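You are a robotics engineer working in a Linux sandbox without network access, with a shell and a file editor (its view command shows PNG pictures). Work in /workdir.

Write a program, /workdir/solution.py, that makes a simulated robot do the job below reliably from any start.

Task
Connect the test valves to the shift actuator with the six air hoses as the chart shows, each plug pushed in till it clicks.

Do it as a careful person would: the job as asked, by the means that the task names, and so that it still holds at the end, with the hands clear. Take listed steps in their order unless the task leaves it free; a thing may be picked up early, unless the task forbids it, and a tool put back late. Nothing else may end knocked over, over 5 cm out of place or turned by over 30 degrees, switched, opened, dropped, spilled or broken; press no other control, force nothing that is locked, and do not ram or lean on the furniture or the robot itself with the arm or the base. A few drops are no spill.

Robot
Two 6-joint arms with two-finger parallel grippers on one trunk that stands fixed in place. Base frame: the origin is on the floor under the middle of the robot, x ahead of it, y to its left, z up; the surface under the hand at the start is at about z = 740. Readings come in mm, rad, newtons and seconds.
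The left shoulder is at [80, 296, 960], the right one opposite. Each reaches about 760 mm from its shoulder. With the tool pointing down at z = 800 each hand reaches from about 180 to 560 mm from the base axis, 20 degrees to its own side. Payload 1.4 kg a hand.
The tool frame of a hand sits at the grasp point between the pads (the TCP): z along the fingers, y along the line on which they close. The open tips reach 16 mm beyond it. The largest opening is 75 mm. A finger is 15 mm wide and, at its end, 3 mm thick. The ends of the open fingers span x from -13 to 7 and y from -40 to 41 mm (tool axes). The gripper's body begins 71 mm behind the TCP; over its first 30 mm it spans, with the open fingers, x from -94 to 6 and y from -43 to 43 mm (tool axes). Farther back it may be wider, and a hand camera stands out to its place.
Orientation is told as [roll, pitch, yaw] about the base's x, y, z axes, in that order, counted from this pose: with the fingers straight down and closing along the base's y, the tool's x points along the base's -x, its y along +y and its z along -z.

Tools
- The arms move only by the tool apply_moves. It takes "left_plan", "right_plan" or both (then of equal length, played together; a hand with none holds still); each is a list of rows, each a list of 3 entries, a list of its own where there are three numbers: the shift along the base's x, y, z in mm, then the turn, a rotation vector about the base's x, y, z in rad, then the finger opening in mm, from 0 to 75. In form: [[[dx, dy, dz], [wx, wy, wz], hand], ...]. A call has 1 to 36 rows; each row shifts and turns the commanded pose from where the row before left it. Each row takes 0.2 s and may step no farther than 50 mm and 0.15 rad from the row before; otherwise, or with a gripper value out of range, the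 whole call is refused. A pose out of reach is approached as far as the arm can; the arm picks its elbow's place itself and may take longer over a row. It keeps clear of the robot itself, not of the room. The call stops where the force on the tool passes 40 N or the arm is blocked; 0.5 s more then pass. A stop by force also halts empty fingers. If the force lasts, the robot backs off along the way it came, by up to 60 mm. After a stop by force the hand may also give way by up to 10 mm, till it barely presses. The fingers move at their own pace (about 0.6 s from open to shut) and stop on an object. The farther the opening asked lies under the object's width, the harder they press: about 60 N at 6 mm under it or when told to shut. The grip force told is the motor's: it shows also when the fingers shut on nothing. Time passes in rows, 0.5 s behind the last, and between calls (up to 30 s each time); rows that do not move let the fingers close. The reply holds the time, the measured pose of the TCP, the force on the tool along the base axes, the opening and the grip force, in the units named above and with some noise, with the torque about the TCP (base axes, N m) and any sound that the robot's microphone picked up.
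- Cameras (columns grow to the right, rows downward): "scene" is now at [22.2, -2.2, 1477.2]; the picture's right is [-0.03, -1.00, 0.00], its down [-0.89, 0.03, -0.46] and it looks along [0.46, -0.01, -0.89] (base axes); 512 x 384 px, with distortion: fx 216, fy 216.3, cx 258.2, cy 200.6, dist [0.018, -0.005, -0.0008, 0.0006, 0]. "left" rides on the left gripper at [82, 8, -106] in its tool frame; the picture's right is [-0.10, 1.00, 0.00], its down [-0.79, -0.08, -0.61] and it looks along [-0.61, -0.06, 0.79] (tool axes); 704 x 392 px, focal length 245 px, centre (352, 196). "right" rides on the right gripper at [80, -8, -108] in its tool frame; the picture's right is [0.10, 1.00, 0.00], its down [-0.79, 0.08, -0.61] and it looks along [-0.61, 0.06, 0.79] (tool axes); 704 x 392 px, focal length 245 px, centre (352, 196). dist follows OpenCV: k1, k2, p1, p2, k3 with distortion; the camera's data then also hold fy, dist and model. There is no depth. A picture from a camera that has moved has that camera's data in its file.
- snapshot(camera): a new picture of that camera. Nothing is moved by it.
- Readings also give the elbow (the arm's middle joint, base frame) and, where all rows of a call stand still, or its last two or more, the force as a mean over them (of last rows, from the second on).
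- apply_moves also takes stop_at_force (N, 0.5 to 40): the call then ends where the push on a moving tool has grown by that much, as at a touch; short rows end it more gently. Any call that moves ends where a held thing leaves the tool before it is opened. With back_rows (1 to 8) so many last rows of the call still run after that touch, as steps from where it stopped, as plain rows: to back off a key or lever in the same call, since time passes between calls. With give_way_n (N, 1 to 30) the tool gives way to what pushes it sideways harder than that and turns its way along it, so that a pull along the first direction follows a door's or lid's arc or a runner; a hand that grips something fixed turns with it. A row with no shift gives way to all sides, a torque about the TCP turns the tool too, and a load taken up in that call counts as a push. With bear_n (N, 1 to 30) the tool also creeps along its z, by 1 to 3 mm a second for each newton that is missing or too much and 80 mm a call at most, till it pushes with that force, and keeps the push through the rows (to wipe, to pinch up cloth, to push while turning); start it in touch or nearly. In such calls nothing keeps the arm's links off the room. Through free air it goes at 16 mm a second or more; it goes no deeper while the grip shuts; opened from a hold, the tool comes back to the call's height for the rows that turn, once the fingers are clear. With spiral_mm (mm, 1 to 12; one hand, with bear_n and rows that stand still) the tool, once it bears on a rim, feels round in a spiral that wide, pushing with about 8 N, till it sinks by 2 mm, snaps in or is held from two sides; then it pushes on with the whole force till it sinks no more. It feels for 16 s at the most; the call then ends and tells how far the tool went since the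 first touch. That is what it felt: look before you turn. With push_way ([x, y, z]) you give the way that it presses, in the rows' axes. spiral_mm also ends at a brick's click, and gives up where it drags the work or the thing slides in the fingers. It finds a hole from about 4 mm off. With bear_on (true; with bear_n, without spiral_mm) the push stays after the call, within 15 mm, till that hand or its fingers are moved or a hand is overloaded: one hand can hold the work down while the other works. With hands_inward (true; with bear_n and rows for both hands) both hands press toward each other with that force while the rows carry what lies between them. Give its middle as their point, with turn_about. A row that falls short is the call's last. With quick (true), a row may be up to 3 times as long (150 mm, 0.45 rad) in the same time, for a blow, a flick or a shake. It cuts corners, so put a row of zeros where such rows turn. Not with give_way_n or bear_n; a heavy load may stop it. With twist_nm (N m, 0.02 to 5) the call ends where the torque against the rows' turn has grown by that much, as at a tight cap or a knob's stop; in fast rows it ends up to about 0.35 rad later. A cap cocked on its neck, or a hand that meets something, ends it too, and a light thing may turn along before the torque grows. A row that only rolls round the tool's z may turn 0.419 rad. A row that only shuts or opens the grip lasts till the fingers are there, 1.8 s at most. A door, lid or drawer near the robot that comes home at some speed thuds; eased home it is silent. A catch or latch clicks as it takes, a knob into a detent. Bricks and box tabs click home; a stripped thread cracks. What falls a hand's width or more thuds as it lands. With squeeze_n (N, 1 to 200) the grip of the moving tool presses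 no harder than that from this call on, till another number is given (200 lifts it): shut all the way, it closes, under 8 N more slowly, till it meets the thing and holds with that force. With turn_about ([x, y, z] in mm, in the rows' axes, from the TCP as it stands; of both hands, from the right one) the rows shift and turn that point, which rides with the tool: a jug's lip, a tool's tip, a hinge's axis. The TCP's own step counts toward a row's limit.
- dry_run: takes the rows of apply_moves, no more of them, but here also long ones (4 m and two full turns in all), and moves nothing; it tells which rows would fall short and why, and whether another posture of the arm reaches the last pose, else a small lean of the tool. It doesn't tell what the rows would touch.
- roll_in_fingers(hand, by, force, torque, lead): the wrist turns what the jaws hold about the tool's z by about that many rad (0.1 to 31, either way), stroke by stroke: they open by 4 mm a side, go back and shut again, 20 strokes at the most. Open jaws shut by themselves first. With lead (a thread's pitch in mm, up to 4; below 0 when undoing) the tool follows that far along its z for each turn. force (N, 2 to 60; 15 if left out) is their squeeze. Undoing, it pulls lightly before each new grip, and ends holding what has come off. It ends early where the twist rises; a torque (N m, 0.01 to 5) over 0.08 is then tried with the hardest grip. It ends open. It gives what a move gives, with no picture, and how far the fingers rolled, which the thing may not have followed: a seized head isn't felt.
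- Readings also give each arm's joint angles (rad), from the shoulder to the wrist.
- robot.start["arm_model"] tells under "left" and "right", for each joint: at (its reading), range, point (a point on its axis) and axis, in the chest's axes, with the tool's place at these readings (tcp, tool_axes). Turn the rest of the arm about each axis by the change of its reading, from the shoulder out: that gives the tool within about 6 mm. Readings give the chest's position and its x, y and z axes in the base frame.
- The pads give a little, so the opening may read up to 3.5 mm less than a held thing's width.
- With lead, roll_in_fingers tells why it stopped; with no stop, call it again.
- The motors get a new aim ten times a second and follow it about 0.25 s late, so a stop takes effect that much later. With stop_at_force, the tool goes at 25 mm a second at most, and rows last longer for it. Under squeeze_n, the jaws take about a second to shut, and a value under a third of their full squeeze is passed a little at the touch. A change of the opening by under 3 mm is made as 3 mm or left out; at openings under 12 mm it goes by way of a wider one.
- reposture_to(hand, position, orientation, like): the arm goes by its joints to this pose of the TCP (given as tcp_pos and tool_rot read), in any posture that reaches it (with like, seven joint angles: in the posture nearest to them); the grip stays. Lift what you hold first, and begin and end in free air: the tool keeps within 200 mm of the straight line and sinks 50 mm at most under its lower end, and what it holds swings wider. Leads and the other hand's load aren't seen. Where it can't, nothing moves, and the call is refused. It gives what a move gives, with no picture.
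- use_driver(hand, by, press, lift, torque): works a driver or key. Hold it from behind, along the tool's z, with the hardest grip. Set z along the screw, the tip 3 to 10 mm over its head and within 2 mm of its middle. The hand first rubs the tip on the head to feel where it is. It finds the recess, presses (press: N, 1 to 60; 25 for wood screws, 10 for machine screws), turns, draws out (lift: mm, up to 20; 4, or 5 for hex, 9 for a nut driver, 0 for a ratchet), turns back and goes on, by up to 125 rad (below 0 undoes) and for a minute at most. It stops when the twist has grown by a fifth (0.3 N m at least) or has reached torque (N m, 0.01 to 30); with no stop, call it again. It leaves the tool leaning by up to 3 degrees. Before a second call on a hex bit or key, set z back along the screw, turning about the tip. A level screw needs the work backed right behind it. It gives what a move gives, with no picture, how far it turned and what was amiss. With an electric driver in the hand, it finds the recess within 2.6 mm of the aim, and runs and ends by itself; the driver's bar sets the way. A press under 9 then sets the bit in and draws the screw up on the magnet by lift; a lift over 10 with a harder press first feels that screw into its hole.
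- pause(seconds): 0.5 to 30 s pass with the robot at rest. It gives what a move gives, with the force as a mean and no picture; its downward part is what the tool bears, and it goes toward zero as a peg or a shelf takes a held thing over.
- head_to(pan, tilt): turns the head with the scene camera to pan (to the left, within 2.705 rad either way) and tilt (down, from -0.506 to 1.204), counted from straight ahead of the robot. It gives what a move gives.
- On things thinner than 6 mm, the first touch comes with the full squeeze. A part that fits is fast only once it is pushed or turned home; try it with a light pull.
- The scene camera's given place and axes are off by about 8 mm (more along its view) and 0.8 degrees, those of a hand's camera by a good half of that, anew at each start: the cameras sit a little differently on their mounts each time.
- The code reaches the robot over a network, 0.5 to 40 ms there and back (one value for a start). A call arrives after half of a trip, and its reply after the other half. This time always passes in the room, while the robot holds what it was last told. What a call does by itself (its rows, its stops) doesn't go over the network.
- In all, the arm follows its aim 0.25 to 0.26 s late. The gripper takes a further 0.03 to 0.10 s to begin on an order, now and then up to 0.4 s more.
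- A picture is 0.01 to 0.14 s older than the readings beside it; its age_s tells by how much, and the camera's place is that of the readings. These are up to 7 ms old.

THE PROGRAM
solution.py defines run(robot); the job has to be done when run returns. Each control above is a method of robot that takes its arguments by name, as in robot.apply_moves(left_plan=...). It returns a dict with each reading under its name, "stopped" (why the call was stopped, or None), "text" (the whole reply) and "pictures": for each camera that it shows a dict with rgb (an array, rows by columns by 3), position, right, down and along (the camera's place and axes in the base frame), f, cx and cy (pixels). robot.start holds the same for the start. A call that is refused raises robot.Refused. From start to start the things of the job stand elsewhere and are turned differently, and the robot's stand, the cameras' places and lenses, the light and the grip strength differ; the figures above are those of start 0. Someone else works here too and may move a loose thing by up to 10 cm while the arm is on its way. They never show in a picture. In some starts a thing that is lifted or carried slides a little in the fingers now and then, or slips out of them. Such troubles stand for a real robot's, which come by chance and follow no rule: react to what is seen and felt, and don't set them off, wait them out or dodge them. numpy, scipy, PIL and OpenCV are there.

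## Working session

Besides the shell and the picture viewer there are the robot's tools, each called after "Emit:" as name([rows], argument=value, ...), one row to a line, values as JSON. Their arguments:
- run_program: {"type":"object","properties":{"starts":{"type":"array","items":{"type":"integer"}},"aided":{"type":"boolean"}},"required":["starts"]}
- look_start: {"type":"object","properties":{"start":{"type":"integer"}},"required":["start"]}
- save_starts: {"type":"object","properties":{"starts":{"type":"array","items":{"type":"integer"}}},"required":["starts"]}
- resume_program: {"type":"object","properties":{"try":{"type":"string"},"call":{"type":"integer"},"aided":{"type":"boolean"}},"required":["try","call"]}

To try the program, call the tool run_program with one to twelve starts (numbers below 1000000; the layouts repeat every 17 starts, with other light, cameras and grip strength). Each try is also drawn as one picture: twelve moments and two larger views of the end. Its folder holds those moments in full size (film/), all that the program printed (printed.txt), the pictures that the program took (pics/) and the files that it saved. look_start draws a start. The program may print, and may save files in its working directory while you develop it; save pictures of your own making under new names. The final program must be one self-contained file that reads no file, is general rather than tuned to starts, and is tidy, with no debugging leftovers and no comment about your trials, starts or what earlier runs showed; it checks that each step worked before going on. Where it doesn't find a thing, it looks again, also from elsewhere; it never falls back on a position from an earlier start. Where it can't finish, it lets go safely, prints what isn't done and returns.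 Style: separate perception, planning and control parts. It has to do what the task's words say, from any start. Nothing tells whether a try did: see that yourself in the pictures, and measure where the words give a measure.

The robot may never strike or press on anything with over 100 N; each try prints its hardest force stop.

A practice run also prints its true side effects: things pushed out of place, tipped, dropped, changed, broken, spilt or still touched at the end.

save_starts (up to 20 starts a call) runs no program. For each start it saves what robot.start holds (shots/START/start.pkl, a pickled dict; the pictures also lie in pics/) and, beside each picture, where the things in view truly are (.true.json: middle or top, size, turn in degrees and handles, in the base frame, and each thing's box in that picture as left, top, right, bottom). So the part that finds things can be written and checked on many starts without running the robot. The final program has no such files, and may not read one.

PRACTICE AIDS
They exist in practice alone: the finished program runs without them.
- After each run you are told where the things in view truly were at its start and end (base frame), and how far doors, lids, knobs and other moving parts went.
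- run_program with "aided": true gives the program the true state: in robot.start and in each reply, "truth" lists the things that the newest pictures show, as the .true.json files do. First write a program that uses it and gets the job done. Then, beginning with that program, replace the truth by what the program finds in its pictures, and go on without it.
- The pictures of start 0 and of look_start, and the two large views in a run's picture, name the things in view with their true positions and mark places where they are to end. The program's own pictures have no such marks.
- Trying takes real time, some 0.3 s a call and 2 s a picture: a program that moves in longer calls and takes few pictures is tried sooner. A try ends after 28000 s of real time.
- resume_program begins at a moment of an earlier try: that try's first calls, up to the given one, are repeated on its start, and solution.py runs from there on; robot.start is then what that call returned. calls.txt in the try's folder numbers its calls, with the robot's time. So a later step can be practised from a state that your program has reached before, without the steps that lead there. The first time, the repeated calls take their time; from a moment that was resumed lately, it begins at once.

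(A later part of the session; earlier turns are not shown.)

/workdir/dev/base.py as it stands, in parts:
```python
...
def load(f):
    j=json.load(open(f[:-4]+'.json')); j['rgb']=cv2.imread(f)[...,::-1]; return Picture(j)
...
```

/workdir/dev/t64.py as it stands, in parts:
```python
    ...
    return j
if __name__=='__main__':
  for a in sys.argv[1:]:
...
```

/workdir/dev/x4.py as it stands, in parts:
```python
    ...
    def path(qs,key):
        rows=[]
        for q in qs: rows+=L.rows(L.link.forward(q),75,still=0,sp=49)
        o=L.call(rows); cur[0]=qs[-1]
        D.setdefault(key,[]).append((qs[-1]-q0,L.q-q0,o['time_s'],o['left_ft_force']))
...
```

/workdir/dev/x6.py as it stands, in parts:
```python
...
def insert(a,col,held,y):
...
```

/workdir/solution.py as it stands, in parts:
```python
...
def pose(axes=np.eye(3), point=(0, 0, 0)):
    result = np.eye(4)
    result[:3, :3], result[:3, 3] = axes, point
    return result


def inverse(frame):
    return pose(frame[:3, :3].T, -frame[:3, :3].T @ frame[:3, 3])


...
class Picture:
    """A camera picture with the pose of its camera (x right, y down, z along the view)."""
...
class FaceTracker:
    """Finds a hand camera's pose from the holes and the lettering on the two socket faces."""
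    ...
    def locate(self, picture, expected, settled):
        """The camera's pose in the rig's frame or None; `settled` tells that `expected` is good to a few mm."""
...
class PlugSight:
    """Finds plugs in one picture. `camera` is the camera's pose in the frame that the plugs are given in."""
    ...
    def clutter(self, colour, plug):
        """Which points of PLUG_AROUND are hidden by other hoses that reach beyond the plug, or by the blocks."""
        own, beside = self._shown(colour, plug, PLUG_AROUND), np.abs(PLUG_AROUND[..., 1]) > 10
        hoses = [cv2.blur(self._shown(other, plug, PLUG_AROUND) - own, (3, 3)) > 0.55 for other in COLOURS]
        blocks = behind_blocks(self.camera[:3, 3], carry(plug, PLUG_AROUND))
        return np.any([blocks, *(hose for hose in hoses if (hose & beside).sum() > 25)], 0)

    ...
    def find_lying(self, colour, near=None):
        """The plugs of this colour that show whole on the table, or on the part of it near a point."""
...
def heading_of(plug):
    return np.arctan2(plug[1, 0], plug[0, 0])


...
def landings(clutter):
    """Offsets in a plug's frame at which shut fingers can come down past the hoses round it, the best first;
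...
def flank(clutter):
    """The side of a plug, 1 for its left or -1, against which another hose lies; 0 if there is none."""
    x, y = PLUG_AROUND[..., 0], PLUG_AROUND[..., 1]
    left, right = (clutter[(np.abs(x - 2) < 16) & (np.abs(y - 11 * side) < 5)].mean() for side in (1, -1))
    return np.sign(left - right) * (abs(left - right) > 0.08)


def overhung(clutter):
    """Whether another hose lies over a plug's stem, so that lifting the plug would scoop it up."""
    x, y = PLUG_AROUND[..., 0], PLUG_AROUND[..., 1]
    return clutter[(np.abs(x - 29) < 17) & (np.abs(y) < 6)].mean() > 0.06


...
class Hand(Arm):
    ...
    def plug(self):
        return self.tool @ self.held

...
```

```bash
cd /workdir && cat src/g_job.py | head -c 29500
```

```text
class Job:
    """The whole task: look, plan one step, do it, and look again.
    `pushes` counts how often a plug has been pushed home in each socket; in those `seated` it is taken to be still."""

    STEPS, PUSHES = 60, 5
    CHART_VIEWS = (((-65, 120, 275), 1.1, -0.1), ((-40, 20, 295), 1.1), ((-110, 200, 260), 1.15, -0.3),
                   ((-90, 90, 250), 1.1, -0.1))

    def __init__(self, robot):
        self.robot, tracker = robot, FaceTracker()
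        self.hands = {hand: Hand(robot, hand, tracker) for hand in HANDS}
        self.chart, self.seated, self.pushes = {}, set(), Counter()

    def _find_rig(self):
        """Finds the two blocks with the scene camera, if need be with the hands aside and the head turned."""
        rig = find_rig(Picture(self.robot.start["pictures"]["scene"]))
        if rig is None:
            for hand in self.hands.values():
                hand.go_to((300, 450, TABLE_Z + 260), 0)
        for pan in (0.0, 0.4, -0.4):
            if rig is None:
                self.robot.head_to(pan=pan, tilt=1.05)
                rig = find_rig(Picture(self.robot.snapshot(camera="scene")["pictures"]["scene"]))
        if rig is None:
            raise Halted("the valves and the actuator don't show")
        return rig

    def _read_chart(self):
        """Reads the chart from one place after the other till two readings agree."""
        readings = []
        for view in self.CHART_VIEWS:
            for hand in reversed(self.hands.values()):
                hand.go_to(*view)
                chart = read_chart(hand.look(fix=False).picture)
                hand.go_to(*Hand.HIGH)
                if chart and chart in readings:
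                    return chart
                readings.append(chart)
        raise Halted("the chart can't be read")

    def prepare(self):
        rig = self._find_rig()
        for hand in self.hands.values():
            hand.refer_to(rig)
        self.hands["right"].go_to(*Hand.HIGH)
        for hand in self.hands.values():
            hand.calibrate()
        self.chart = self._read_chart()

    def _sights(self, lookout):
        for hand in self.hands.values():
            with suppress(Halted):
                hand.go_to(*lookout)
        return [hand.look() for hand in self.hands.values()]

    def _sightings(self, sight):
        """The plugs in one picture that are not known to be home."""
        standing = [sighting for colour, sockets in self.chart.items() for socket in set(sockets) - self.seated
                    if (sighting := sight.in_socket(colour, socket))]
        eye = sight.camera[:3, 3]
        seats = [plug[:3, 3] for plug in (*map(seated_at, self.seated), *(sighting.plug for sighting in standing))]
        shadows = [lying_at(eye + (seat - eye) * (eye[2] - PLUG_RADIUS) / (eye[2] - seat[2]), 0) for seat in seats]
        return standing + [sighting for colour, sockets in self.chart.items() if set(sockets) - self.seated
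                           for sighting in sight.find_lying(colour)
                           if all(apart(sighting.plug, shadow) > 15 for shadow in shadows)]

    def _loose_plugs(self):
        """The plugs that are not home yet, with their hoses, sought from one place after the other till all show."""
        rear, high = self._sights(Hand.REAR), self._sights(Hand.HIGH)
        overview, sightings = Overview(rear + high), []
        for sights in chain([high, rear], map(self._sights, (Hand.NEAR, Hand.ASIDE, Hand.LOW))):
            sightings = distinct(sightings + [sighting for sight in sights for sighting in self._sightings(sight)])
            loose = [sighting for colour, sockets in self.chart.items()
                     for sighting in [s for s in sightings if s.colour == colour][:len(set(sockets) - self.seated)]]
            note("loose", [(s.colour, s.plug[:2, 3].round().astype(int).tolist(), round(heading_of(s.plug) * 57.3), round(float(s.score), 2), s.cover or s.socket) for s in sightings])  #dev
            if sum(sighting.score > 0.4 for sighting in loose) + len(self.seated) == len(SOCKETS):
                break
        loose = [replace(sighting, trail=overview.trail(sighting)) for sighting in loose]
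        for colour, sockets in self.chart.items():
            shown = [s.plug for s in loose if s.colour == colour] + [seated_at(y) for y in sockets if y in self.seated]
            if len(shown) < 2 and not all(self.pushes[y] for y in sockets):
                loose += filter(None, [overview.hidden_plug(colour, shown)])
                note("hidden", colour, loose[-1].colour, loose[-1].plug[:2, 3])  #dev
        return loose

    def _flush(self, sights):
        """The sockets in which these pictures show the right plug flush, or nearly so where pushing didn't help."""
        flush = set()
        for colour, socket in ((colour, socket) for colour, sockets in self.chart.items() for socket in sockets):
            gaps = [SEATED_X - seen.plug[0, 3] for sight in sights if (seen := sight.in_socket(colour, socket))]
            note("home", colour, socket, np.array(gaps))  #dev
            if gaps and np.median(gaps) < (1.2 if self.pushes[socket] < 3 else 3):
                flush.add(socket)
        return flush

    def _seen_home(self):
        """The sockets that are seen to be done. Those in doubt are looked at from close by as well."""
        sights = self._sights(Hand.LOW) + self._sights(Hand.CLOSE)
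        home = self._flush(sights)
        for aside, socket in product((0, 40), sorted(self.seated)):
            if socket not in home:
                hand = self.hands[HANDS[socket < 0]]
                with suppress(Halted):
                    self._make_room(hand, [seated_at(socket)])
                    hand.go_to((-95, abs(socket) + aside, 110), 0.4)
                    sights.append(hand.look())
                    home = self._flush(sights)
        return home

    def _make_room(self, hand, places):
        """Takes the idle hand out of the way where the working one comes over to its side."""
        idle = next(other for other in self.hands.values() if other is not hand)
        if min(abs(idle.tool[1, 3]) - SIDE[idle.hand] * place[1, 3] for place in places) < 270:
            idle.go_to(*Hand.ASIDE)

    def _do(self, step, hand):
        self._make_room(hand, [step.sighting.plug if step.hold is None else step.hold, step.target])
        if step.hold is not None:
            return hand.pull(step.sighting.colour, step.grasp, step.hold, step.target)
        hand.pick(step.sighting, step.grasp, step.misses)
        if step.socket is None:
            return hand.lay_down(step.target, step.over_mate)
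        if step.sighting.socket is None:
            hand.bring_before(step.target, step.over_mate)
        elif self.pushes[step.socket]:
            return hand.push_back(step.target)
        hand.plug_in(step.target)

    def _try(self, step):
        """Does one step. Tells whether the plug was taken, and whether it got where it should."""
        hand = self.hands[step.hand]
        note("STEP", step.hand, step.sighting.colour, step.sighting.plug[:2, 3], step.socket, step.target[:2, 3], tuple(step.grasp), "" if step.hold is None else f"PULL {step.hold[:2, 3]}")  #dev
        LOG.append(("step", step.hand, step.sighting.colour, step.sighting.plug, step.socket, step.target))  #dev
        hand.clicks, hand.gripped = 0, None
        try:
            self._do(step, hand)
            done = True
        except Halted as trouble:
            note("TROUBLE", trouble)  #dev
            done = step.socket is not None and hand.clicks > 0
            hand.give_up(step.refuge)
        with suppress(Halted):
            hand.go_to(*Hand.REAR)
        return done or hand.gripped is not None, done

    def work(self):
        planner = Planner(self.chart, self.hands)
        for _ in range(self.STEPS):
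            if len(self.seated) == len(SOCKETS):
                self.seated = self._seen_home()
            if len(self.seated) == len(SOCKETS):
                return
            loose = [sighting for sighting in self._loose_plugs() if self.pushes[sighting.socket] < self.PUSHES]
            step = planner.next_step(loose, self.seated)
            if step is None:
                break
            taken, done = self._try(step)
            planner.record(step, taken, done)
            if done and step.socket is not None:
                self.seated.add(step.socket)
                self.pushes[step.socket] += 1
        self.seated = self._seen_home()

    def finish(self):
        """Takes the hands clear and tells what is left to do."""
        for hand in self.hands.values() if self.chart else ():
            with suppress(Halted):
                hand.go_to(*Hand.HIGH)
                hand.look()  #dev
        names = {y: f"valve {number}" for number, y in VALVES.items()} | {y: name for name, y in PORTS.items()}
        left_over = [name for y, name in names.items() if y not in self.seated]
        print("Not seen to be connected: " + ", ".join(left_over) if left_over else "All six hoses are connected.")


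def run(robot):
    job = Job(robot)
    try:
        job.prepare()
        job.work()
    except Halted as trouble:
        print("Stopped:", trouble)
    finally:  #dev
        dump(robot)  #dev
    job.finish()
    dump(robot)  #dev
```

```bash
cd /workdir && ls runs/046_start856/pics | head -6; cat runs/046_start856/pics/$(ls runs/046_start856/pics | grep json | sed -n 20p) | head -c 600; echo; head -c 700 runs/046_start856/calls.txt; sed -n '/def _enter/,/^class Job/p' solution.py
```

```text
000_left.json
000_left.png
000_right.json
000_right.png
000_scene.json
000_scene.png
{"position": [214.6, -277.0, 1105.1], "right": [-0.0944, 0.9951, -0.026], "down": [0.6801, 0.0836, 0.7283], "along": [0.727, 0.0511, -0.6847], "f": 244.9, "cx": 352.0, "cy": 196.0, "age_s": 0.039}
1 3.2 s apply_moves
2 5.2 s apply_moves
3 5.2 s snapshot
4 8.3 s apply_moves
5 8.3 s snapshot
6 11.4 s apply_moves
7 11.4 s snapshot
8 15.4 s apply_moves
9 15.4 s snapshot
10 15.4 s snapshot
11 17.9 s apply_moves
12 17.9 s snapshot
13 21.1 s apply_moves
14 21.1 s snapshot
15 24.0 s apply_moves
16 24.0 s snapshot
17 27.2 s apply_moves
18 27.2 s snapshot
19 27.3 s snapshot
20 31.4 s apply_moves
21 31.4 s snapshot
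22 35.4 s apply_moves
23 39.1 s apply_moves
24 39.1 s snapshot
25 43.1 s apply_moves
26 47.0 s apply_moves
27 47.0 s snapshot
28 51.0 s apply_moves
29 52.8 s apply_moves
30 54.5 s apply_moves
31 54.5 s snapshot
32 54.8 s snapshot
33 56.9 s apply_moves
34 58.7 s apply_moves
35 58.7 s s    def _enter(self, seat, offset):
        """Leads the tip along the camera's line of sight to the hole, where an error in depth does no harm,
        and pushes lightly. Returns how deep the stem seems to be in."""
        touching = shifted(seat, -STEM, *offset)
        hole = carry(touching, [PLUG_TIP, 0, 0])
        sight = unit(hole - (self._holding(touching) @ self.calibration.mount)[:3, 3])
        for _ in range(3):
            self.approach(self._holding(shifted(touching, *(-4.5 * sight))), sight)
            miss = np.cross(hole - self._watch(), sight)
            if np.linalg.norm(miss) < 1.3 and abs(self.plug[2, 0]) < 0.06:
                break
        way_in = [self._holding(shifted(touching, *way)) for way in (sight, 1.5 * sight + [3, 0, 0])]
        self.move(*way_in, pace=2, free=False)
        self.press(self._holding(shifted(seat, -3)), hole, (3, 6, 8, 8))
        return self._depth(seat)

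    def _push_home(self, seat, depth):
        """Pushes firmly and eases off again, with the plug level, then with its tail raised and lowered,
        till it clicks or turns out not to be in the hole."""
        hole = carry(seat, [PLUG_TIP - STEM, 0, 0])
        for tilt in (0.0, 0.04, -0.04):
            goal = shifted(seat, max(-2, depth + 4 - STEM))
            tool = self._holding(goal @ pose(turn([0, tilt, 0]), (0, 0, tilt * (PLUG_TIP - STEM))))
            with suppress(Halted):
                self.press(tool, hole, (12, 16, 19, 22, 24, 26, 26, 22, 18, 14, 10, 5, 0))
            if self.clicks or (depth := self._depth(seat)) < 4.5:
                break

    def push_back(self, seat):
        """Pushes home again a plug that its hose has tugged out a little, and lets go."""
        self._push_home(seat, self._depth(seat, learn=True))
        self.let_go()

    def _draw_out(self, seat):
        hole = carry(seat, [PLUG_TIP - STEM, 0, 0])
        self.press(self._holding(shifted(seat, -STEM - 6)), hole, (0, -3, -6, -6, -3, 0))
        self.move(self._holding(shifted(seat, -STEM - 10)), pace=4)

    def plug_in(self, seat):
        """Brings the held plug home, from before its socket or from part way in, and lets go. Every other try ends
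        with a firm push even if the stem doesn't seem to be in. A plug that can't be drawn out again is home."""
        depth = self._depth(seat, learn=True)
        for number, (offset, self.least_tilt) in enumerate(self.TRIES):
            if depth < 2.5:
                depth = self._enter(seat, offset)
            if not self.clicks and (depth >= 2.5 or number % 2):
                self._push_home(seat, depth)
                if not self.clicks:
                    self._draw_out(seat)
                    depth = self._depth(seat, learn=True)
            if depth > 9 and not self.clicks:
                self._push_home(seat, depth)
            if depth > 9 or self.clicks:
                return self.let_go()
        raise Halted("the plug did not go in")



class Job:
```

```bash
cd /workdir && cat > dev/fin_m.py <<'EOF'
"""Montage of survey pictures of a final run: python dev/fin_m.py RUN [first] [count]"""
import sys, json, glob, os
import numpy as np, cv2
run=sys.argv[1]; first=int(sys.argv[2]) if len(sys.argv)>2 else 0; count=int(sys.argv[3]) if len(sys.argv)>3 else 12
side=sys.argv[4] if len(sys.argv)>4 else 'right'
fs=sorted(glob.glob(f'runs/{run}/pics/*_{side}.json'), key=lambda f:int(os.path.basename(f).split('_')[0]))
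sel=[]
for f in fs:
    d=json.load(open(f)); p=d['position']
    if p[2]>1085 and 215<p[0]<262 and 230<abs(p[1])<330: sel.append(f)
print(len(sel),[os.path.basename(f).split('_')[0] for f in sel])
tiles=[]
for f in sel[first:first+count]:
    im=cv2.imread(f.replace('.json','.png'))[::-1,::-1]
    im=np.ascontiguousarray(im[120:330,30:470] if side=='right' else im[120:330,234:674])
    im=cv2.resize(im,None,fx=1.2,fy=1.2,interpolation=cv2.INTER_CUBIC)
    cv2.putText(im,os.path.basename(f)[:-5],(3,14),0,0.5,(0,255,255),1)
    tiles.append(im)
while len(tiles)%3: tiles.append(np.zeros_like(tiles[0]))
cv2.imwrite('v/m.png',np.vstack([np.hstack(tiles[i:i+3]) for i in range(0,len(tiles),3)]))
EOF
python dev/fin_m.py 046_start856 0 15
```

```text
7 ['133', '206', '268', '367', '432', '548', '640']
```

View /workdir/v/m.png

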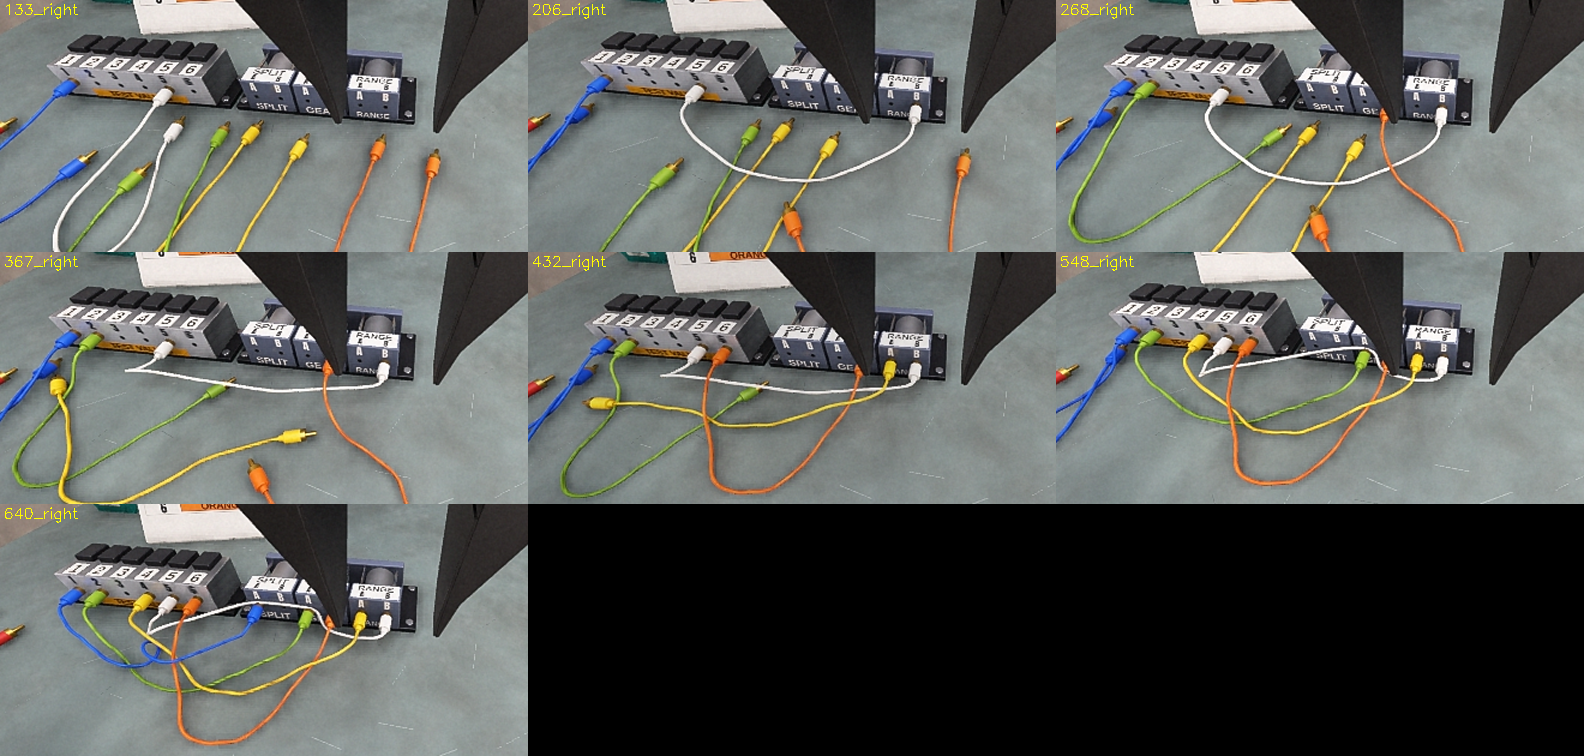

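```bash
cd /workdir && cat > dev/fin_n.py <<'EOF'
"""Montage of all pictures between two call numbers: python dev/fin_n.py RUN a b [side]"""
import sys, json, glob, os
import numpy as np, cv2
run=sys.argv[1]; a=int(sys.argv[2]); b=int(sys.argv[3]); side=sys.argv[4] if len(sys.argv)>4 else '*'
fs=sorted(glob.glob(f'runs/{run}/pics/*_{side}.json'), key=lambda f:int(os.path.basename(f).split('_')[0]))
tiles=[]
for f in fs:
    n=int(os.path.basename(f).split('_')[0]); d=json.load(open(f)); p=d['position']
    if a<=n<=b and p[2]<1000:
        im=cv2.imread(f.replace('.json','.png'))[::-1,::-1]
        im=np.ascontiguousarray(im[110:310,222:482])
        im=cv2.resize(im,None,fx=1.5,fy=1.5,interpolation=cv2.INTER_CUBIC)
        cv2.putText(im,os.path.basename(f)[:-5],(3,14),0,0.5,(0,255,255),1)
        tiles.append(im)
print(len(tiles)); tiles=tiles[:16]
while len(tiles)%4: tiles.append(np.zeros_like(tiles[0]))
cv2.imwrite('v/m.png',np.vstack([np.hstack(tiles[i:i+4]) for i in range(0,len(tiles),4)]))
EOF
python dev/fin_n.py 046_start856 470 548
```

```text
18
```

View /workdir/v/m.png

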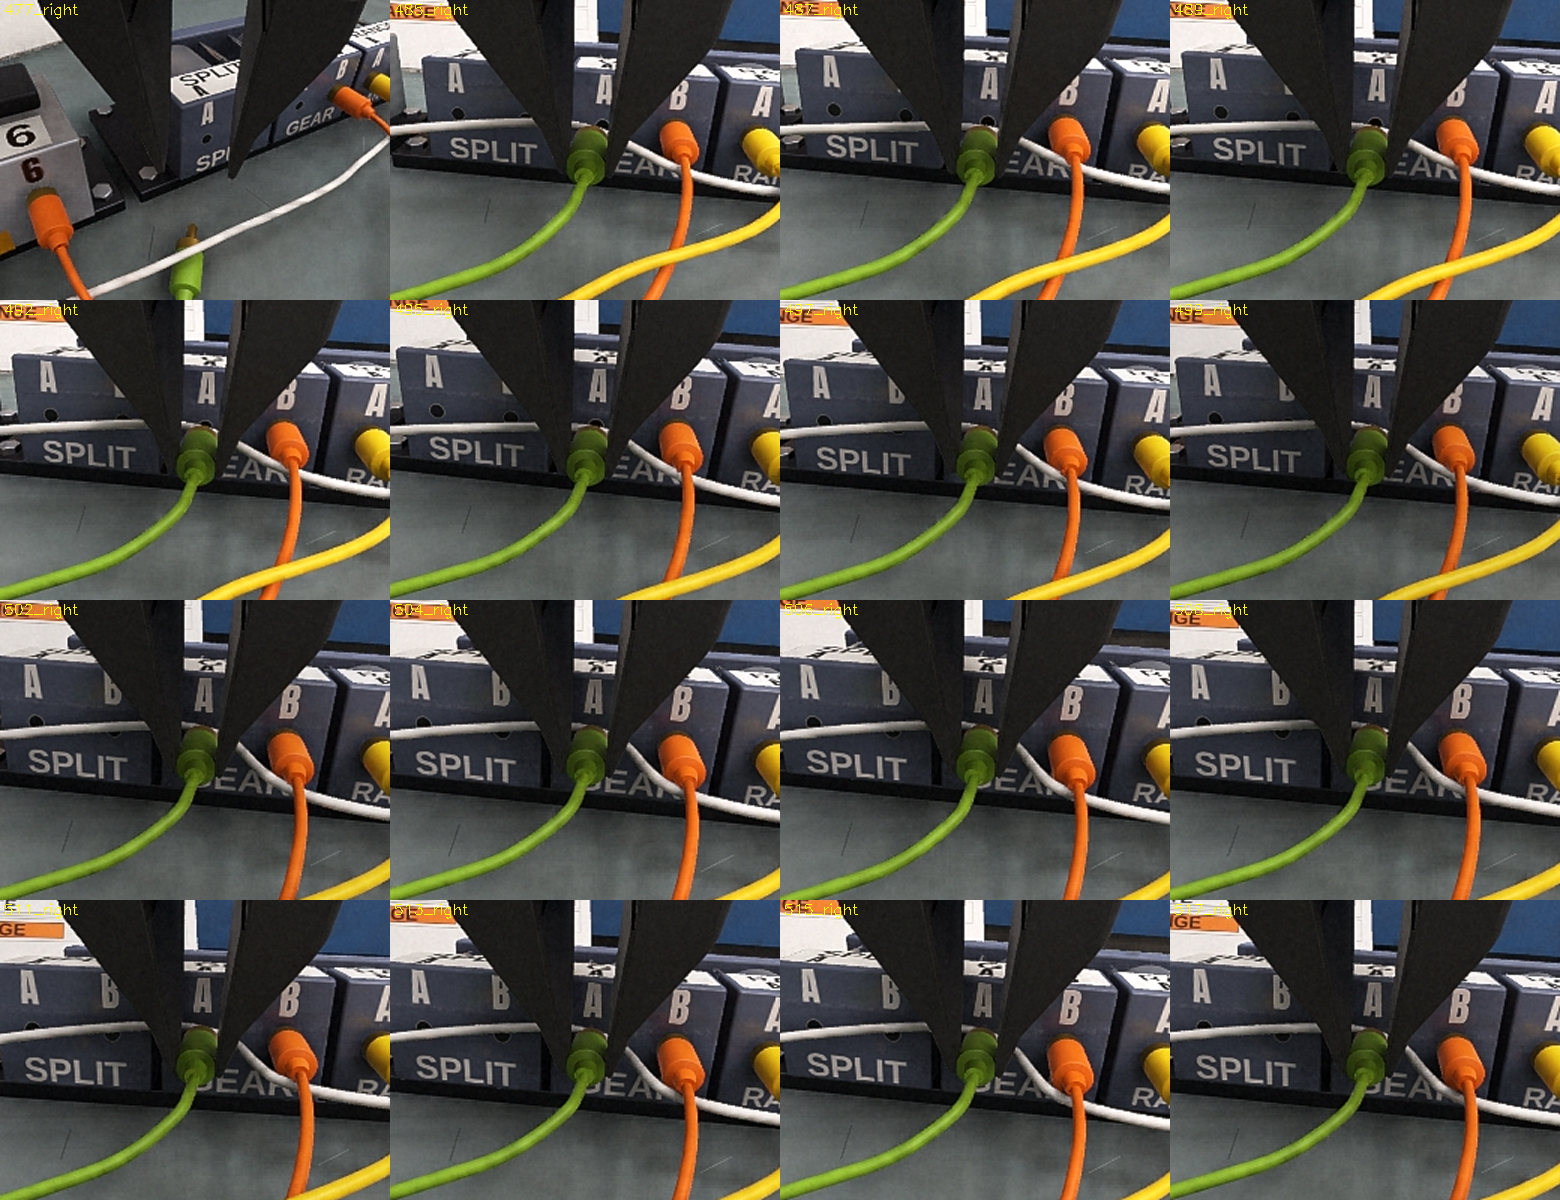

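```bash
cd /workdir && cat src/c_plug.py; cat dev/x_resume.py; sed -n 1,40p dev/t83.py
```

```text
# A plug's frame lies in the middle of its coloured body, with x toward the tip.
NOTHING, BRASS, PAINT = range(3)
PLUG_TIP, PLUG_RADIUS, STEM = 31.0, 8.0, 14.0
SEATED_X = STEM - PLUG_TIP
# The cylinders that make up a plug and the start of its hose: from x, to x, radius, stuff.
PLUG_PARTS = np.array([(17, 30, 2.5, BRASS), (11, 17, 7.8, BRASS), (-10.3, 11, 7.8, PAINT),
                       (-18, -10.3, 3.8, PAINT), (-45, -18, 2, PAINT)])


def plug_stuff(eye, points):
    """What of a plug is seen from `eye` toward the points, all in the plug's frame."""
    rays = (points - eye)[:, None]
    back, front, radius, stuff = PLUG_PARTS.T
    square = (rays[..., 1:] ** 2).sum(-1)
    nearest = -(rays[..., 1:] @ eye[1:]) / square
    depth = nearest ** 2 - (eye[1:] @ eye[1:] - radius ** 2) / square
    half = np.sqrt(np.maximum(depth, 0))
    ends = (np.array([back, front])[:, None] - eye[0]) / (rays[..., 0] + 1e-9)
    enter, leave = np.maximum(nearest - half, ends.min(0)), np.minimum(nearest + half, ends.max(0))
    enter[enter >= leave] = np.inf
    return np.where(np.isfinite(enter.min(1)), stuff[enter.argmin(1)], NOTHING).astype(int)


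# Where edges can show, as x and radius; for the view from close behind also as the angle round from the near side.
PLUG_SIDES = np.array([(x, 2.5) for x in range(19, 29, 2)] + [(x, 7.9) for x in range(-9, 17, 2)]
                      + [(-14, 3.7), (-16, 3.7)])
PLUG_RIMS = np.array([(17, 8.0), (11, 8.0), (-10.4, 7.7)])
CLOSE_RIMS = np.array([(x, 7.9, side * angle) for side in (-1, 1) for x, arc in (
    (16.5, (0.45, 1.0, 4)), (10.3, (0.1, 1.25, 7)), (-9.9, (1.3, 2.6, 8))) for angle in np.linspace(*arc)])
# A plug that tips in the fingers turns about this point.
PIVOT = pose(point=(15, 0, 10))
# Points on a plug, in the fan of ways by which its hose can leave it, beside it, and all round it.
PLUG_TOP = grid(np.arange(-9, 9), np.arange(-5, 6), 6)
PLUG_WAKE = np.array([[(x, share * (x + 12), -4) for x in range(-55, -28, 3)] for share in np.linspace(-0.5, 0.5, 21)])
PLUG_FLANKS = grid(np.arange(-18, 14), [-14, -12, 12, 14], 4)
PLUG_AROUND = grid(np.arange(-50, 55), np.arange(-24, 25), 0)


def on_cylinders(eye, x, radius, angle, lengthwise=False):
    """Points on a plug's edges, `angle` round from the side that faces the eye, and directions across them."""
    sine, cosine = np.sin(angle + np.arctan2(eye[1], eye[2])), np.cos(angle + np.arctan2(eye[1], eye[2]))
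    points = np.stack([x, radius * sine, radius * cosine], 1)
    along = np.where(np.reshape(lengthwise, (-1, 1)), [1, 0, 0], np.stack([0 * x, cosine, -sine], 1))
    normals = np.cross(along, points - eye)
    return points, normals / np.linalg.norm(normals, axis=1, keepdims=True)


def plug_outline(eye):
    """Points on the edges that show from `eye`, their outward directions, and the stuff inside and outside."""
    away = max(np.hypot(eye[1], eye[2]), 9.0)
    edges = [(x, radius, angle, 0) for x, radius in PLUG_RIMS for angle in np.linspace(-np.pi, np.pi, 33)[1:]]
    edges += [(x, radius, side * np.arccos(radius / away), 1) for x, radius in PLUG_SIDES for side in (-1, 1)]
    x, radius, angle, lengthwise = np.array(edges).T
    points, normals = on_cylinders(eye, x, radius, angle, lengthwise)
    inner, close, outer, beyond = (plug_stuff(eye, points + k * normals) for k in (-1.2, -0.4, 0.4, 1.2))
    keep = (close != outer) & (close == inner) & (outer == beyond) & ~((x == 17) & (np.abs(angle) < 0.3))
    normals[inner < outer] *= -1
    return points[keep], normals[keep], np.maximum(inner, outer)[keep], np.minimum(inner, outer)[keep]


def strongest_edges(steps, slopes, weights=1.0):
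    """For each row of slopes, taken between the steps, where the steepest one lies and how steep it is."""
    best = (slopes * weights)[:, 1:-1].argmax(1) + 1
    around = np.take_along_axis(slopes, best[:, None] + [-1, 0, 1], 1)
    offsets = 0.5 * np.clip([peak_offset(*three) for three in around], -1, 1)
    return steps[best + 1] + offsets, np.maximum(around[:, 1], 0)


COLOURS = ("blue", "green", "red", "yellow", "white", "orange")
# Mixes of red, green and blue in which each stuff is brighter than what lies round it, also in the shade.
TINTS = {"blue": (-1, 0, 1), "green": (-0.5, 1, -0.5), "red": (1, -1, 0), "yellow": (0, 1, -1),
         "white": (0, 0, 1), "orange": (1, -1, 0), "brass": (1, 0, -1)}


def colour_maps(rgb):
    """For each colour and for brass, how much each pixel looks like it. Brass is duller than yellow and orange,
    and the actuator is duller than blue."""
    hue, saturation, value = hsv_of(rgb)
    pale = saturation < 0.25
    usual = float(np.median(np.r_[value[:len(value) // 2][pale[:len(value) // 2]], 1.0]))
    bare = (pale & (np.abs(value - usual) < 0.25 * usual)).astype(np.float32)
    table = (cv2.blur(bare * value, (71, 71)) + 0.05 * usual) / (cv2.blur(bare, (71, 71)) + 0.05)
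    bright = (value - table) / np.clip(1.02 - table, 0.02, 0.35 * table + 0.02)
    vivid = np.clip((saturation - 0.25) / 0.25, 0, 1) * np.clip((value - 0.1) / 0.1, 0, 1)
    glare = np.clip((value - 0.93) / 0.05, 0, 1)
    shine = np.clip(bright - 0.5, glare, 1)
    bleached = glare * np.clip((140 - rgb[..., 1] + rgb[..., 2]) / 20, 0, 1)
    bands = {"red": (-15, 11), "orange": (14, 32 + 8 * shine + 22 * bleached), "yellow": (46 - 4 * shine, 64),
             "green": (66, 100), "blue": (200, 240), "brass": (32 + 8 * shine, 46 - 4 * shine)}
    maps = {name: vivid * np.clip(np.minimum(hue - low, high - hue) / 3 + 0.5, 0, 1)
            for name, (low, high) in bands.items()}
    maps["blue"] *= np.clip((saturation - 0.35) / 0.35, 0, 1)
    return dict(maps, white=(1 - vivid) * np.clip(bright, 0, 1))


def behind_blocks(eye, points):
    """Whether the blocks stand on these points or between them and the eye."""
    bounds = (np.array([[-3, -275, -1], [140, 275, 86]]) - eye) / (points[..., None, :] - eye + 1e-9)
    return bounds.min(-2).max(-1) < np.minimum(bounds.max(-2).min(-1), 1)


TABLE_GRID = grid(np.arange(-350, 150, 3), np.arange(-600, 600, 3), PLUG_RADIUS)


class Trail(NamedTuple):
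    """The visible course of a hose from one plug on, a point for each mm. `loads` tells at which of them a hose
    of which colour lies on it, and `room` how far the next other hose is, or 0 where this one is hidden."""
    points: np.ndarray
    loads: list
    room: np.ndarray


@dataclass(eq=False)
class Sighting:
    """A plug that stands in `socket`, or else lies on the table, perhaps under a hose of the colour `cover`.
    Without a score it is hidden, and only supposed to lie where its hose is last seen."""
    colour: str
    plug: np.ndarray
    score: float
    cover: str | None = None
    socket: float | None = None
    trail: Trail | None = None


class PlugSight:
    """Finds plugs in one picture. `camera` is the camera's pose in the frame that the plugs are given in."""

    def __init__(self, picture, camera):
        self.picture, self.camera = picture, camera
        self.rgb = picture.rgb.astype(np.float32)
        self.maps = colour_maps(self.rgb)

    def _outline(self, plug):
        """The outline's points, pixels, outward pixel steps for one mm, and the stuff inside and outside."""
        camera = inverse(plug) @ self.camera
        points, normals, inner, outer = plug_outline(camera[:3, 3])
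        pixels = self.picture.pixels(points, camera)
        return points, pixels, self.picture.pixels(points + normals, camera) - pixels, inner, outer

    def _contrast(self, colour, inside, outside, inner, outer):
        """How well the colours at these pixels, a row for each point of the outline, match the plug's."""
        paint, brass = (sample(self.maps[name], inside) - sample(self.maps[name], outside)
                        for name in (colour, "brass"))
        painted = np.where((outer == BRASS)[:, None], (paint - brass) / 2, paint)
        return np.where((inner == BRASS)[:, None], brass, painted)

    def slide(self, colour, plug, reach):
        """The best match of the outline within `reach` mm across the view: its score and the plug's pose."""
        _, pixels, out, inner, outer = self._outline(plug)
        depth = carry(inverse(self.camera), plug[:3, 3])[2]
        if depth < 40:
            return -1.0, plug
        steps = np.arange(-reach, reach + 0.1, 1.5 if reach > 3 else 1.0)
        shifts = np.stack(np.meshgrid(steps, steps), -1).reshape(-1, 2)
        spots = pixels[:, None] + shifts * self.picture.focal / depth
        scores = self._contrast(colour, spots - 1.8 * out[:, None], spots + 1.8 * out[:, None], inner, outer).mean(0)
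        return scores.max(), nudged(plug, np.r_[self.camera[:3, :2] @ shifts[scores.argmax()], 0, 0, 0])

    def _fitted(self, colour, expected, spread):
        """The pose that brings the outline onto the picture's edges. `spread` bounds its step from `expected`."""
        def moved(step):
            return expected @ nudged(np.eye(4), step)

        def misfit(step):
            return ((self.picture.pixels(points, inverse(moved(step)) @ self.camera) - edges) * across).sum(1) / noise

        step = np.zeros(6)
        for search in (3.0, 2.0, 1.5):
            points, pixels, out, inner, outer = self._outline(moved(step))
            across = out / np.linalg.norm(out, axis=1, keepdims=True)
            steps = np.arange(-search - 1, search + 1.1, 0.5)
            spots = pixels[:, None] + steps[:, None] * across[:, None]
            shades = sample(self.rgb, spots)
            fitting = self._contrast(colour, spots - 1.5 * across[:, None], spots + 1.5 * across[:, None], inner, outer)
            offsets, slopes = strongest_edges(steps, np.linalg.norm(shades[:, 2:] - shades[:, :-2], axis=-1),
                                              0.3 + np.maximum(fitting[:, 1:-1], 0))
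            edges, noise = pixels + offsets[:, None] * across, (0.25 + 6 / (slopes + 0.1)) * search / 1.5
            step, _ = robust_fit(misfit, step, spread, 1.5, np.zeros(6), 4)
        return moved(step)

    def on_table(self, colour, plug):
        """The score and pose of a plug that lies on the table about where `plug` shows."""
        eye = self.camera[:3, 3]
        ray = plug[:3, 3] - eye
        level = lying_at(eye + ray * (PLUG_RADIUS - eye[2]) / min(ray[2], -1.0), heading_of(plug))
        plug = self._fitted(colour, level, [8, 8, 0.7, 0.001, 0.01, 0.3])
        return self.slide(colour, plug, 0)[0], plug

    def _rims(self, plug):
        """The points, pixels and outward directions of the rims that show from close behind."""
        camera = inverse(plug) @ self.camera
        points, normals = on_cylinders(camera[:3, 3], *CLOSE_RIMS.T)
        normals *= np.sign((normals * points)[:, 1:].sum(1, keepdims=True))
        pixels = self.picture.pixels(points, camera)
        out = self.picture.pixels(points + normals, camera) - pixels
        return points, pixels, out / np.linalg.norm(out, axis=1, keepdims=True)

    def close_up(self, colour, expected, reach, spread, tilts=(0.0,)):
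        """The score, pose and tilt of a plug between the fingers, within `reach` pixels of where it is expected.
        The view from behind tells its tilt and its place along its axis only roughly: `spread` bounds the step."""
        brass, paint = (np.maximum(self.rgb @ np.float32(TINTS[name]), 0) for name in ("brass", colour))
        shifts = grid(*(np.arange(-r, r + 1) for r in reach), 0).reshape(-1, 3)[:, :2]

        def tint(spots):
            return np.where(CLOSE_RIMS[:, :1] > 15, sample(brass, spots), sample(paint, spots))

        def moved(step):
            return expected @ nudged(PIVOT, step[:6]) @ inverse(PIVOT)

        def best_shift(tilt):
            _, pixels, out = self._rims(moved(np.r_[0, 0, 0, 0, tilt, 0]))
            inside, outside = (tint((pixels + k * out)[:, None] + shifts) for k in (-1.5, 1.5))
            scores = np.clip((inside - outside) / (inside + outside + 20) / 0.4, -1, 1).mean(0)
            merits = scores + 0.5 * np.clip((inside - outside) / 150, -1, 1).mean(0)
            return merits.max(), scores[merits.argmax()], shifts[merits.argmax()], tilt

        def misfit(step):
            """The last entry of the step is by how many pixels the colour bleeds past the rims."""
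            rims = self.picture.pixels(points, inverse(moved(step)) @ self.camera)
            return (((rims - edges) * out).sum(1) + step[6]) / noise

        _, score, shift, tilt = max(map(best_shift, tilts), key=lambda found: found[0])
        shift = shift / self.picture.focal * carry(inverse(self.camera), expected[:3, 3])[2]
        step = np.r_[expected[:3, :3].T @ self.camera[:3, :2] @ shift, 0, tilt, 0, 0]
        centre = np.r_[0, 0, 0, 0, tilt * (len(tilts) == 1), 0, 0]
        bounds = [*spread, 0.001, 0.1 if len(tilts) > 1 else 0.005, 0.02, 1.0]
        for search in (2.5, 2.0, 1.5):
            points, pixels, out = self._rims(moved(step))
            steps = np.arange(-search - 1, search + 1.1, 0.5)
            tints = tint(pixels[:, None] + steps[:, None] * out[:, None])
            offsets, slopes = strongest_edges(steps, tints[:, :-2] - tints[:, 2:])
            edges, noise = pixels + offsets[:, None] * out, 0.25 + 3 / (slopes + 0.1)
            step, _ = robust_fit(misfit, step, bounds, 1.5, centre, 4)
        return score, moved(step), step[4]

    def _shown(self, colour, plug, points):
        """How much of a colour shows at these points of a plug's frame."""
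        return sample(self.maps[colour], self.picture.pixels(carry(plug, points), self.camera))

    def _lead(self, colour, plug):
        """How clearly a hose leaves the plug's tail, which tells it from the tip where that is hidden."""
        return self._shown(colour, plug, PLUG_WAKE).max(0).mean()

    def cover(self, colour, plug):
        """The colour of another hose that shows both on this plug and beside it, or None."""
        def share(other):
            return min(self._shown(other, plug, PLUG_TOP).mean(), 2 * self._shown(other, plug, PLUG_FLANKS).mean())

        likeliest = max((other for other in COLOURS if other != colour), key=share)
        return likeliest if share(likeliest) > 0.05 else None

    def clutter(self, colour, plug):
        """Which points of PLUG_AROUND are hidden by other hoses that reach beyond the plug, or by the blocks."""
        own, beside = self._shown(colour, plug, PLUG_AROUND), np.abs(PLUG_AROUND[..., 1]) > 10
        hoses = [cv2.blur(self._shown(other, plug, PLUG_AROUND) - own, (3, 3)) > 0.55 for other in COLOURS]
        blocks = behind_blocks(self.camera[:3, 3], carry(plug, PLUG_AROUND))
        return np.any([blocks, *(hose for hose in hoses if (hose & beside).sum() > 25)], 0)

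    def hose_at(self, colour, hold):
        """The frame `hold` shifted sideways onto the hose of this colour that runs along its x, or None."""
        offsets = np.arange(-15, 16)
        strips = grid(np.arange(-8, 9), offsets, 2 - PLUG_RADIUS)
        shown = ndimage.uniform_filter1d(self._shown(colour, hold, strips).mean(1), 3)
        return hold @ pose(point=(0, offsets[shown.argmax()], 0)) if shown.max() > 0.3 else None

    def in_socket(self, colour, socket):
        """The plug of this colour that stands in the socket, or None."""
        plugs = [shifted(seated_at(socket), x=-out) for out in range(-1, 12)]
        scores = [self.slide(colour, plug, 0)[0] for plug in plugs]
        plug = plugs[np.argmax(ndimage.gaussian_filter1d(scores, 1.0, mode="nearest"))]
        score = self.slide(colour, plug, 1)[0]
        if score < 0.35:
            return None
        return Sighting(colour, self._fitted(colour, plug, [4, 0.5] + [0.001] * 4), score, socket=socket)

    def find_lying(self, colour, near=None):
        """The plugs of this colour that show whole on the table, or on the part of it near a point."""
        blobs = cv2.blur(sample(self.maps[colour], self.picture.pixels(TABLE_GRID, self.camera)), (5, 5))
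        blobs[behind_blocks(self.camera[:3, 3], TABLE_GRID)] = 0
        if near is not None:
            blobs[np.linalg.norm(TABLE_GRID - near, axis=-1) > 130] = 0
        found = []
        for _ in range(8):
            _, strength, _, (u, v) = cv2.minMaxLoc(blobs)
            if strength < 0.42:
                break
            cv2.circle(blobs, (u, v), 6, 0, -1)
            trials = [self.slide(colour, lying_at(TABLE_GRID[v, u], heading), 7.5)
                      for heading in np.linspace(-np.pi, np.pi, 24, endpoint=False)]
            score, plug = max(trials, key=lambda trial: trial[0] + 0.25 * self._lead(colour, trial[1]))
            if score > 0.25:
                score, plug = self.on_table(colour, plug)
                if score > 0.35 and self.picture.holds(self._outline(plug)[1]).all():
                    found.append(Sighting(colour, plug, score, self.cover(colour, plug)))
        return distinct(found)


def lying_at(point, heading):
    return pose(turn([0, 0, heading]), [point[0], point[1], PLUG_RADIUS])


def seated_at(socket, roll=0.0):
    return pose(turn([roll, 0, 0]), [SEATED_X, socket, SOCKET_Z])


def heading_of(plug):
    return np.arctan2(plug[1, 0], plug[0, 0])


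def apart(one, other):
    return np.linalg.norm(one[:3, 3] - other[:3, 3])


def distinct(sightings):
    """The best sighting of each plug, the clearest first."""
    kept = []
    for sighting in sorted(sightings, key=lambda sighting: -sighting.score):
        if all(apart(sighting.plug, other.plug) > (20 if sighting.colour == other.colour else 12) for other in kept):
            kept.append(sighting)
    return kept

_work = Job.work
def _w(self):
    self.seated = self._seen_home()
    for y in self.seated: self.pushes[y] = 1
    note("seeded", sorted(self.seated))
    _work(self)
Job.work = _w
Job.STEPS = 30
_fr = Job._find_rig
def _f(self):
    self.robot.start["pictures"]["scene"] = self.robot.snapshot(camera="scene")["pictures"]["scene"]
    return _fr(self)
Job._find_rig = _f
# replay the planner over a logged run, with the logged outcomes
exec(open('/workdir/dev/t64.py').read().split("if __name__")[0])
run,first,last=sys.argv[1],int(sys.argv[2]),int(sys.argv[3])
st,log=read_log(run); C=cycles(run); del log
blocks=open(f'runs/{run}/notes.txt').read().split(' STEP ')[1:]
r=R(); r.start=st; j=Job(r); j.chart=CH
for h in j.hands.values(): h.refer_to(RIG0)
P=Planner(CH,j.hands)
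for n,((snaps,l),b) in enumerate(zip(C[:last],blocks)):
    done='TROUBLE' not in b
    if n>=first:
        pairs=iter([[PlugSight(pic_of(x),x[6]) for x in snaps[i:i+2]] for i in range(0,len(snaps),2)]+[[]]*5)
        j._sights=lambda lookout: next(pairs)
        L=j._loose_plugs(); NOTES.clear(); s=P.next_step(L,j.seated)
        print(n,'was',l[2],l[3][:2,3].round(),l[4],'ok' if done else 'X','| now','PULL' if s.hold is not None else '',NOTES[-1][12:130])
        _,sg,d=P._survey(L,j.seated); key=min((k for k in sg if sg[k].colour==l[2]),key=lambda k:apart(sg[k].plug,l[3]))
        P.move=next(m for m in P.plan if m[:2]==key); s.socket=l[4]; s.hold=None
        P.record(s,done or ' held ' in b,done)
    if l[4] is not None and done: j.seated.add(l[4])
```

```bash
cd /workdir && cat > dev/t90.py <<'EOF'
import sys, json, glob, os
sys.path.insert(0,'/workdir')
from solution import *
from PIL import Image
RIG0=pose(np.eye(3),(525,0,740))
T=FaceTracker()
def load(f):
    d=json.load(open(f)); d['rgb']=np.array(Image.open(f.replace('.json','.png')).convert('RGB')); return Picture(d)
def sight(f):
    p=load(f); exp=inverse(RIG0)@p.camera
    fix=T.locate(p,exp,False)
    return PlugSight(p,fix.camera if fix else exp), fix
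if __name__=='__main__':
    s,fix=sight('runs/046_start856/pics/477_right.json'); print(fix and fix.marks, s.camera[:3,3])
    for g in s.find_lying('green'):
        c=s.clutter('green',g.plug); print(g.plug[:3,3],heading_of(g.plug),g.score,g.cover,landings(c)[:3],overhung(c),flank(c))
        print(np.flatnonzero(c[20:29].any(0))-50)
EOF
python dev/t90.py; sed -n 474,487p runs/046_start856/calls.txt; ls runs/046_start856/pics | grep -E "^4[78][0-9].*png"; for n in 480 481 482; do cat runs/046_start856/pics/${n}_right.json 2>/dev/null; done
```

```text
None [-158.3   55.6  188.2]
[-68.20876249  -4.37454344   8.13570661] -0.6493177518978325 0.69543666 white [(-12, 0), (-22, 0), (-12, -11)] True 1.0
[-50 -49 -48   8   9  10  11  12  13  14  15  16  17  18  19  20  21]
474 826.3 s apply_moves
475 827.8 s apply_moves
476 829.5 s apply_moves
477 832.0 s apply_moves
478 833.7 s apply_moves
479 833.7 s snapshot
480 834.1 s snapshot
481 836.1 s apply_moves
482 837.8 s apply_moves
483 837.8 s snapshot
484 838.1 s snapshot
485 843.6 s apply_moves
486 846.1 s apply_moves
487 846.1 s snapshot
470_left.png
471_right.png
474_left.png
475_right.png
477_right.png
485_right.png
487_right.png
489_right.png
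```

```bash
cd /workdir && cat > dev/fin_e.py <<'EOF'
"""Last low views of final runs: python dev/fin_e.py RUN..."""
import sys, json, glob, os
import numpy as np, cv2
rows=[]
for run in sys.argv[1:]:
    row=[]
    for side in ('left','right'):
        fs=sorted(glob.glob(f'runs/{run}/pics/*_{side}.json'), key=lambda f:int(os.path.basename(f).split('_')[0]))
        f=fs[-1]
        im=cv2.imread(f.replace('.json','.png'))[::-1,::-1]
        im=np.ascontiguousarray(im[150:392,150:704] if side=='left' else im[150:392,0:554])
        im=cv2.resize(im,None,fx=1.4,fy=1.4,interpolation=cv2.INTER_CUBIC)
        cv2.putText(im,run+' '+os.path.basename(f)[:-5],(3,14),0,0.5,(0,255,255),1)
        row.append(im)
    rows.append(np.hstack(row))
cv2.imwrite('v/m.png',np.vstack(rows))
EOF
python dev/fin_e.py 046_start850 046_start854 046_start855 046_start858
```

```text
(no output)
```

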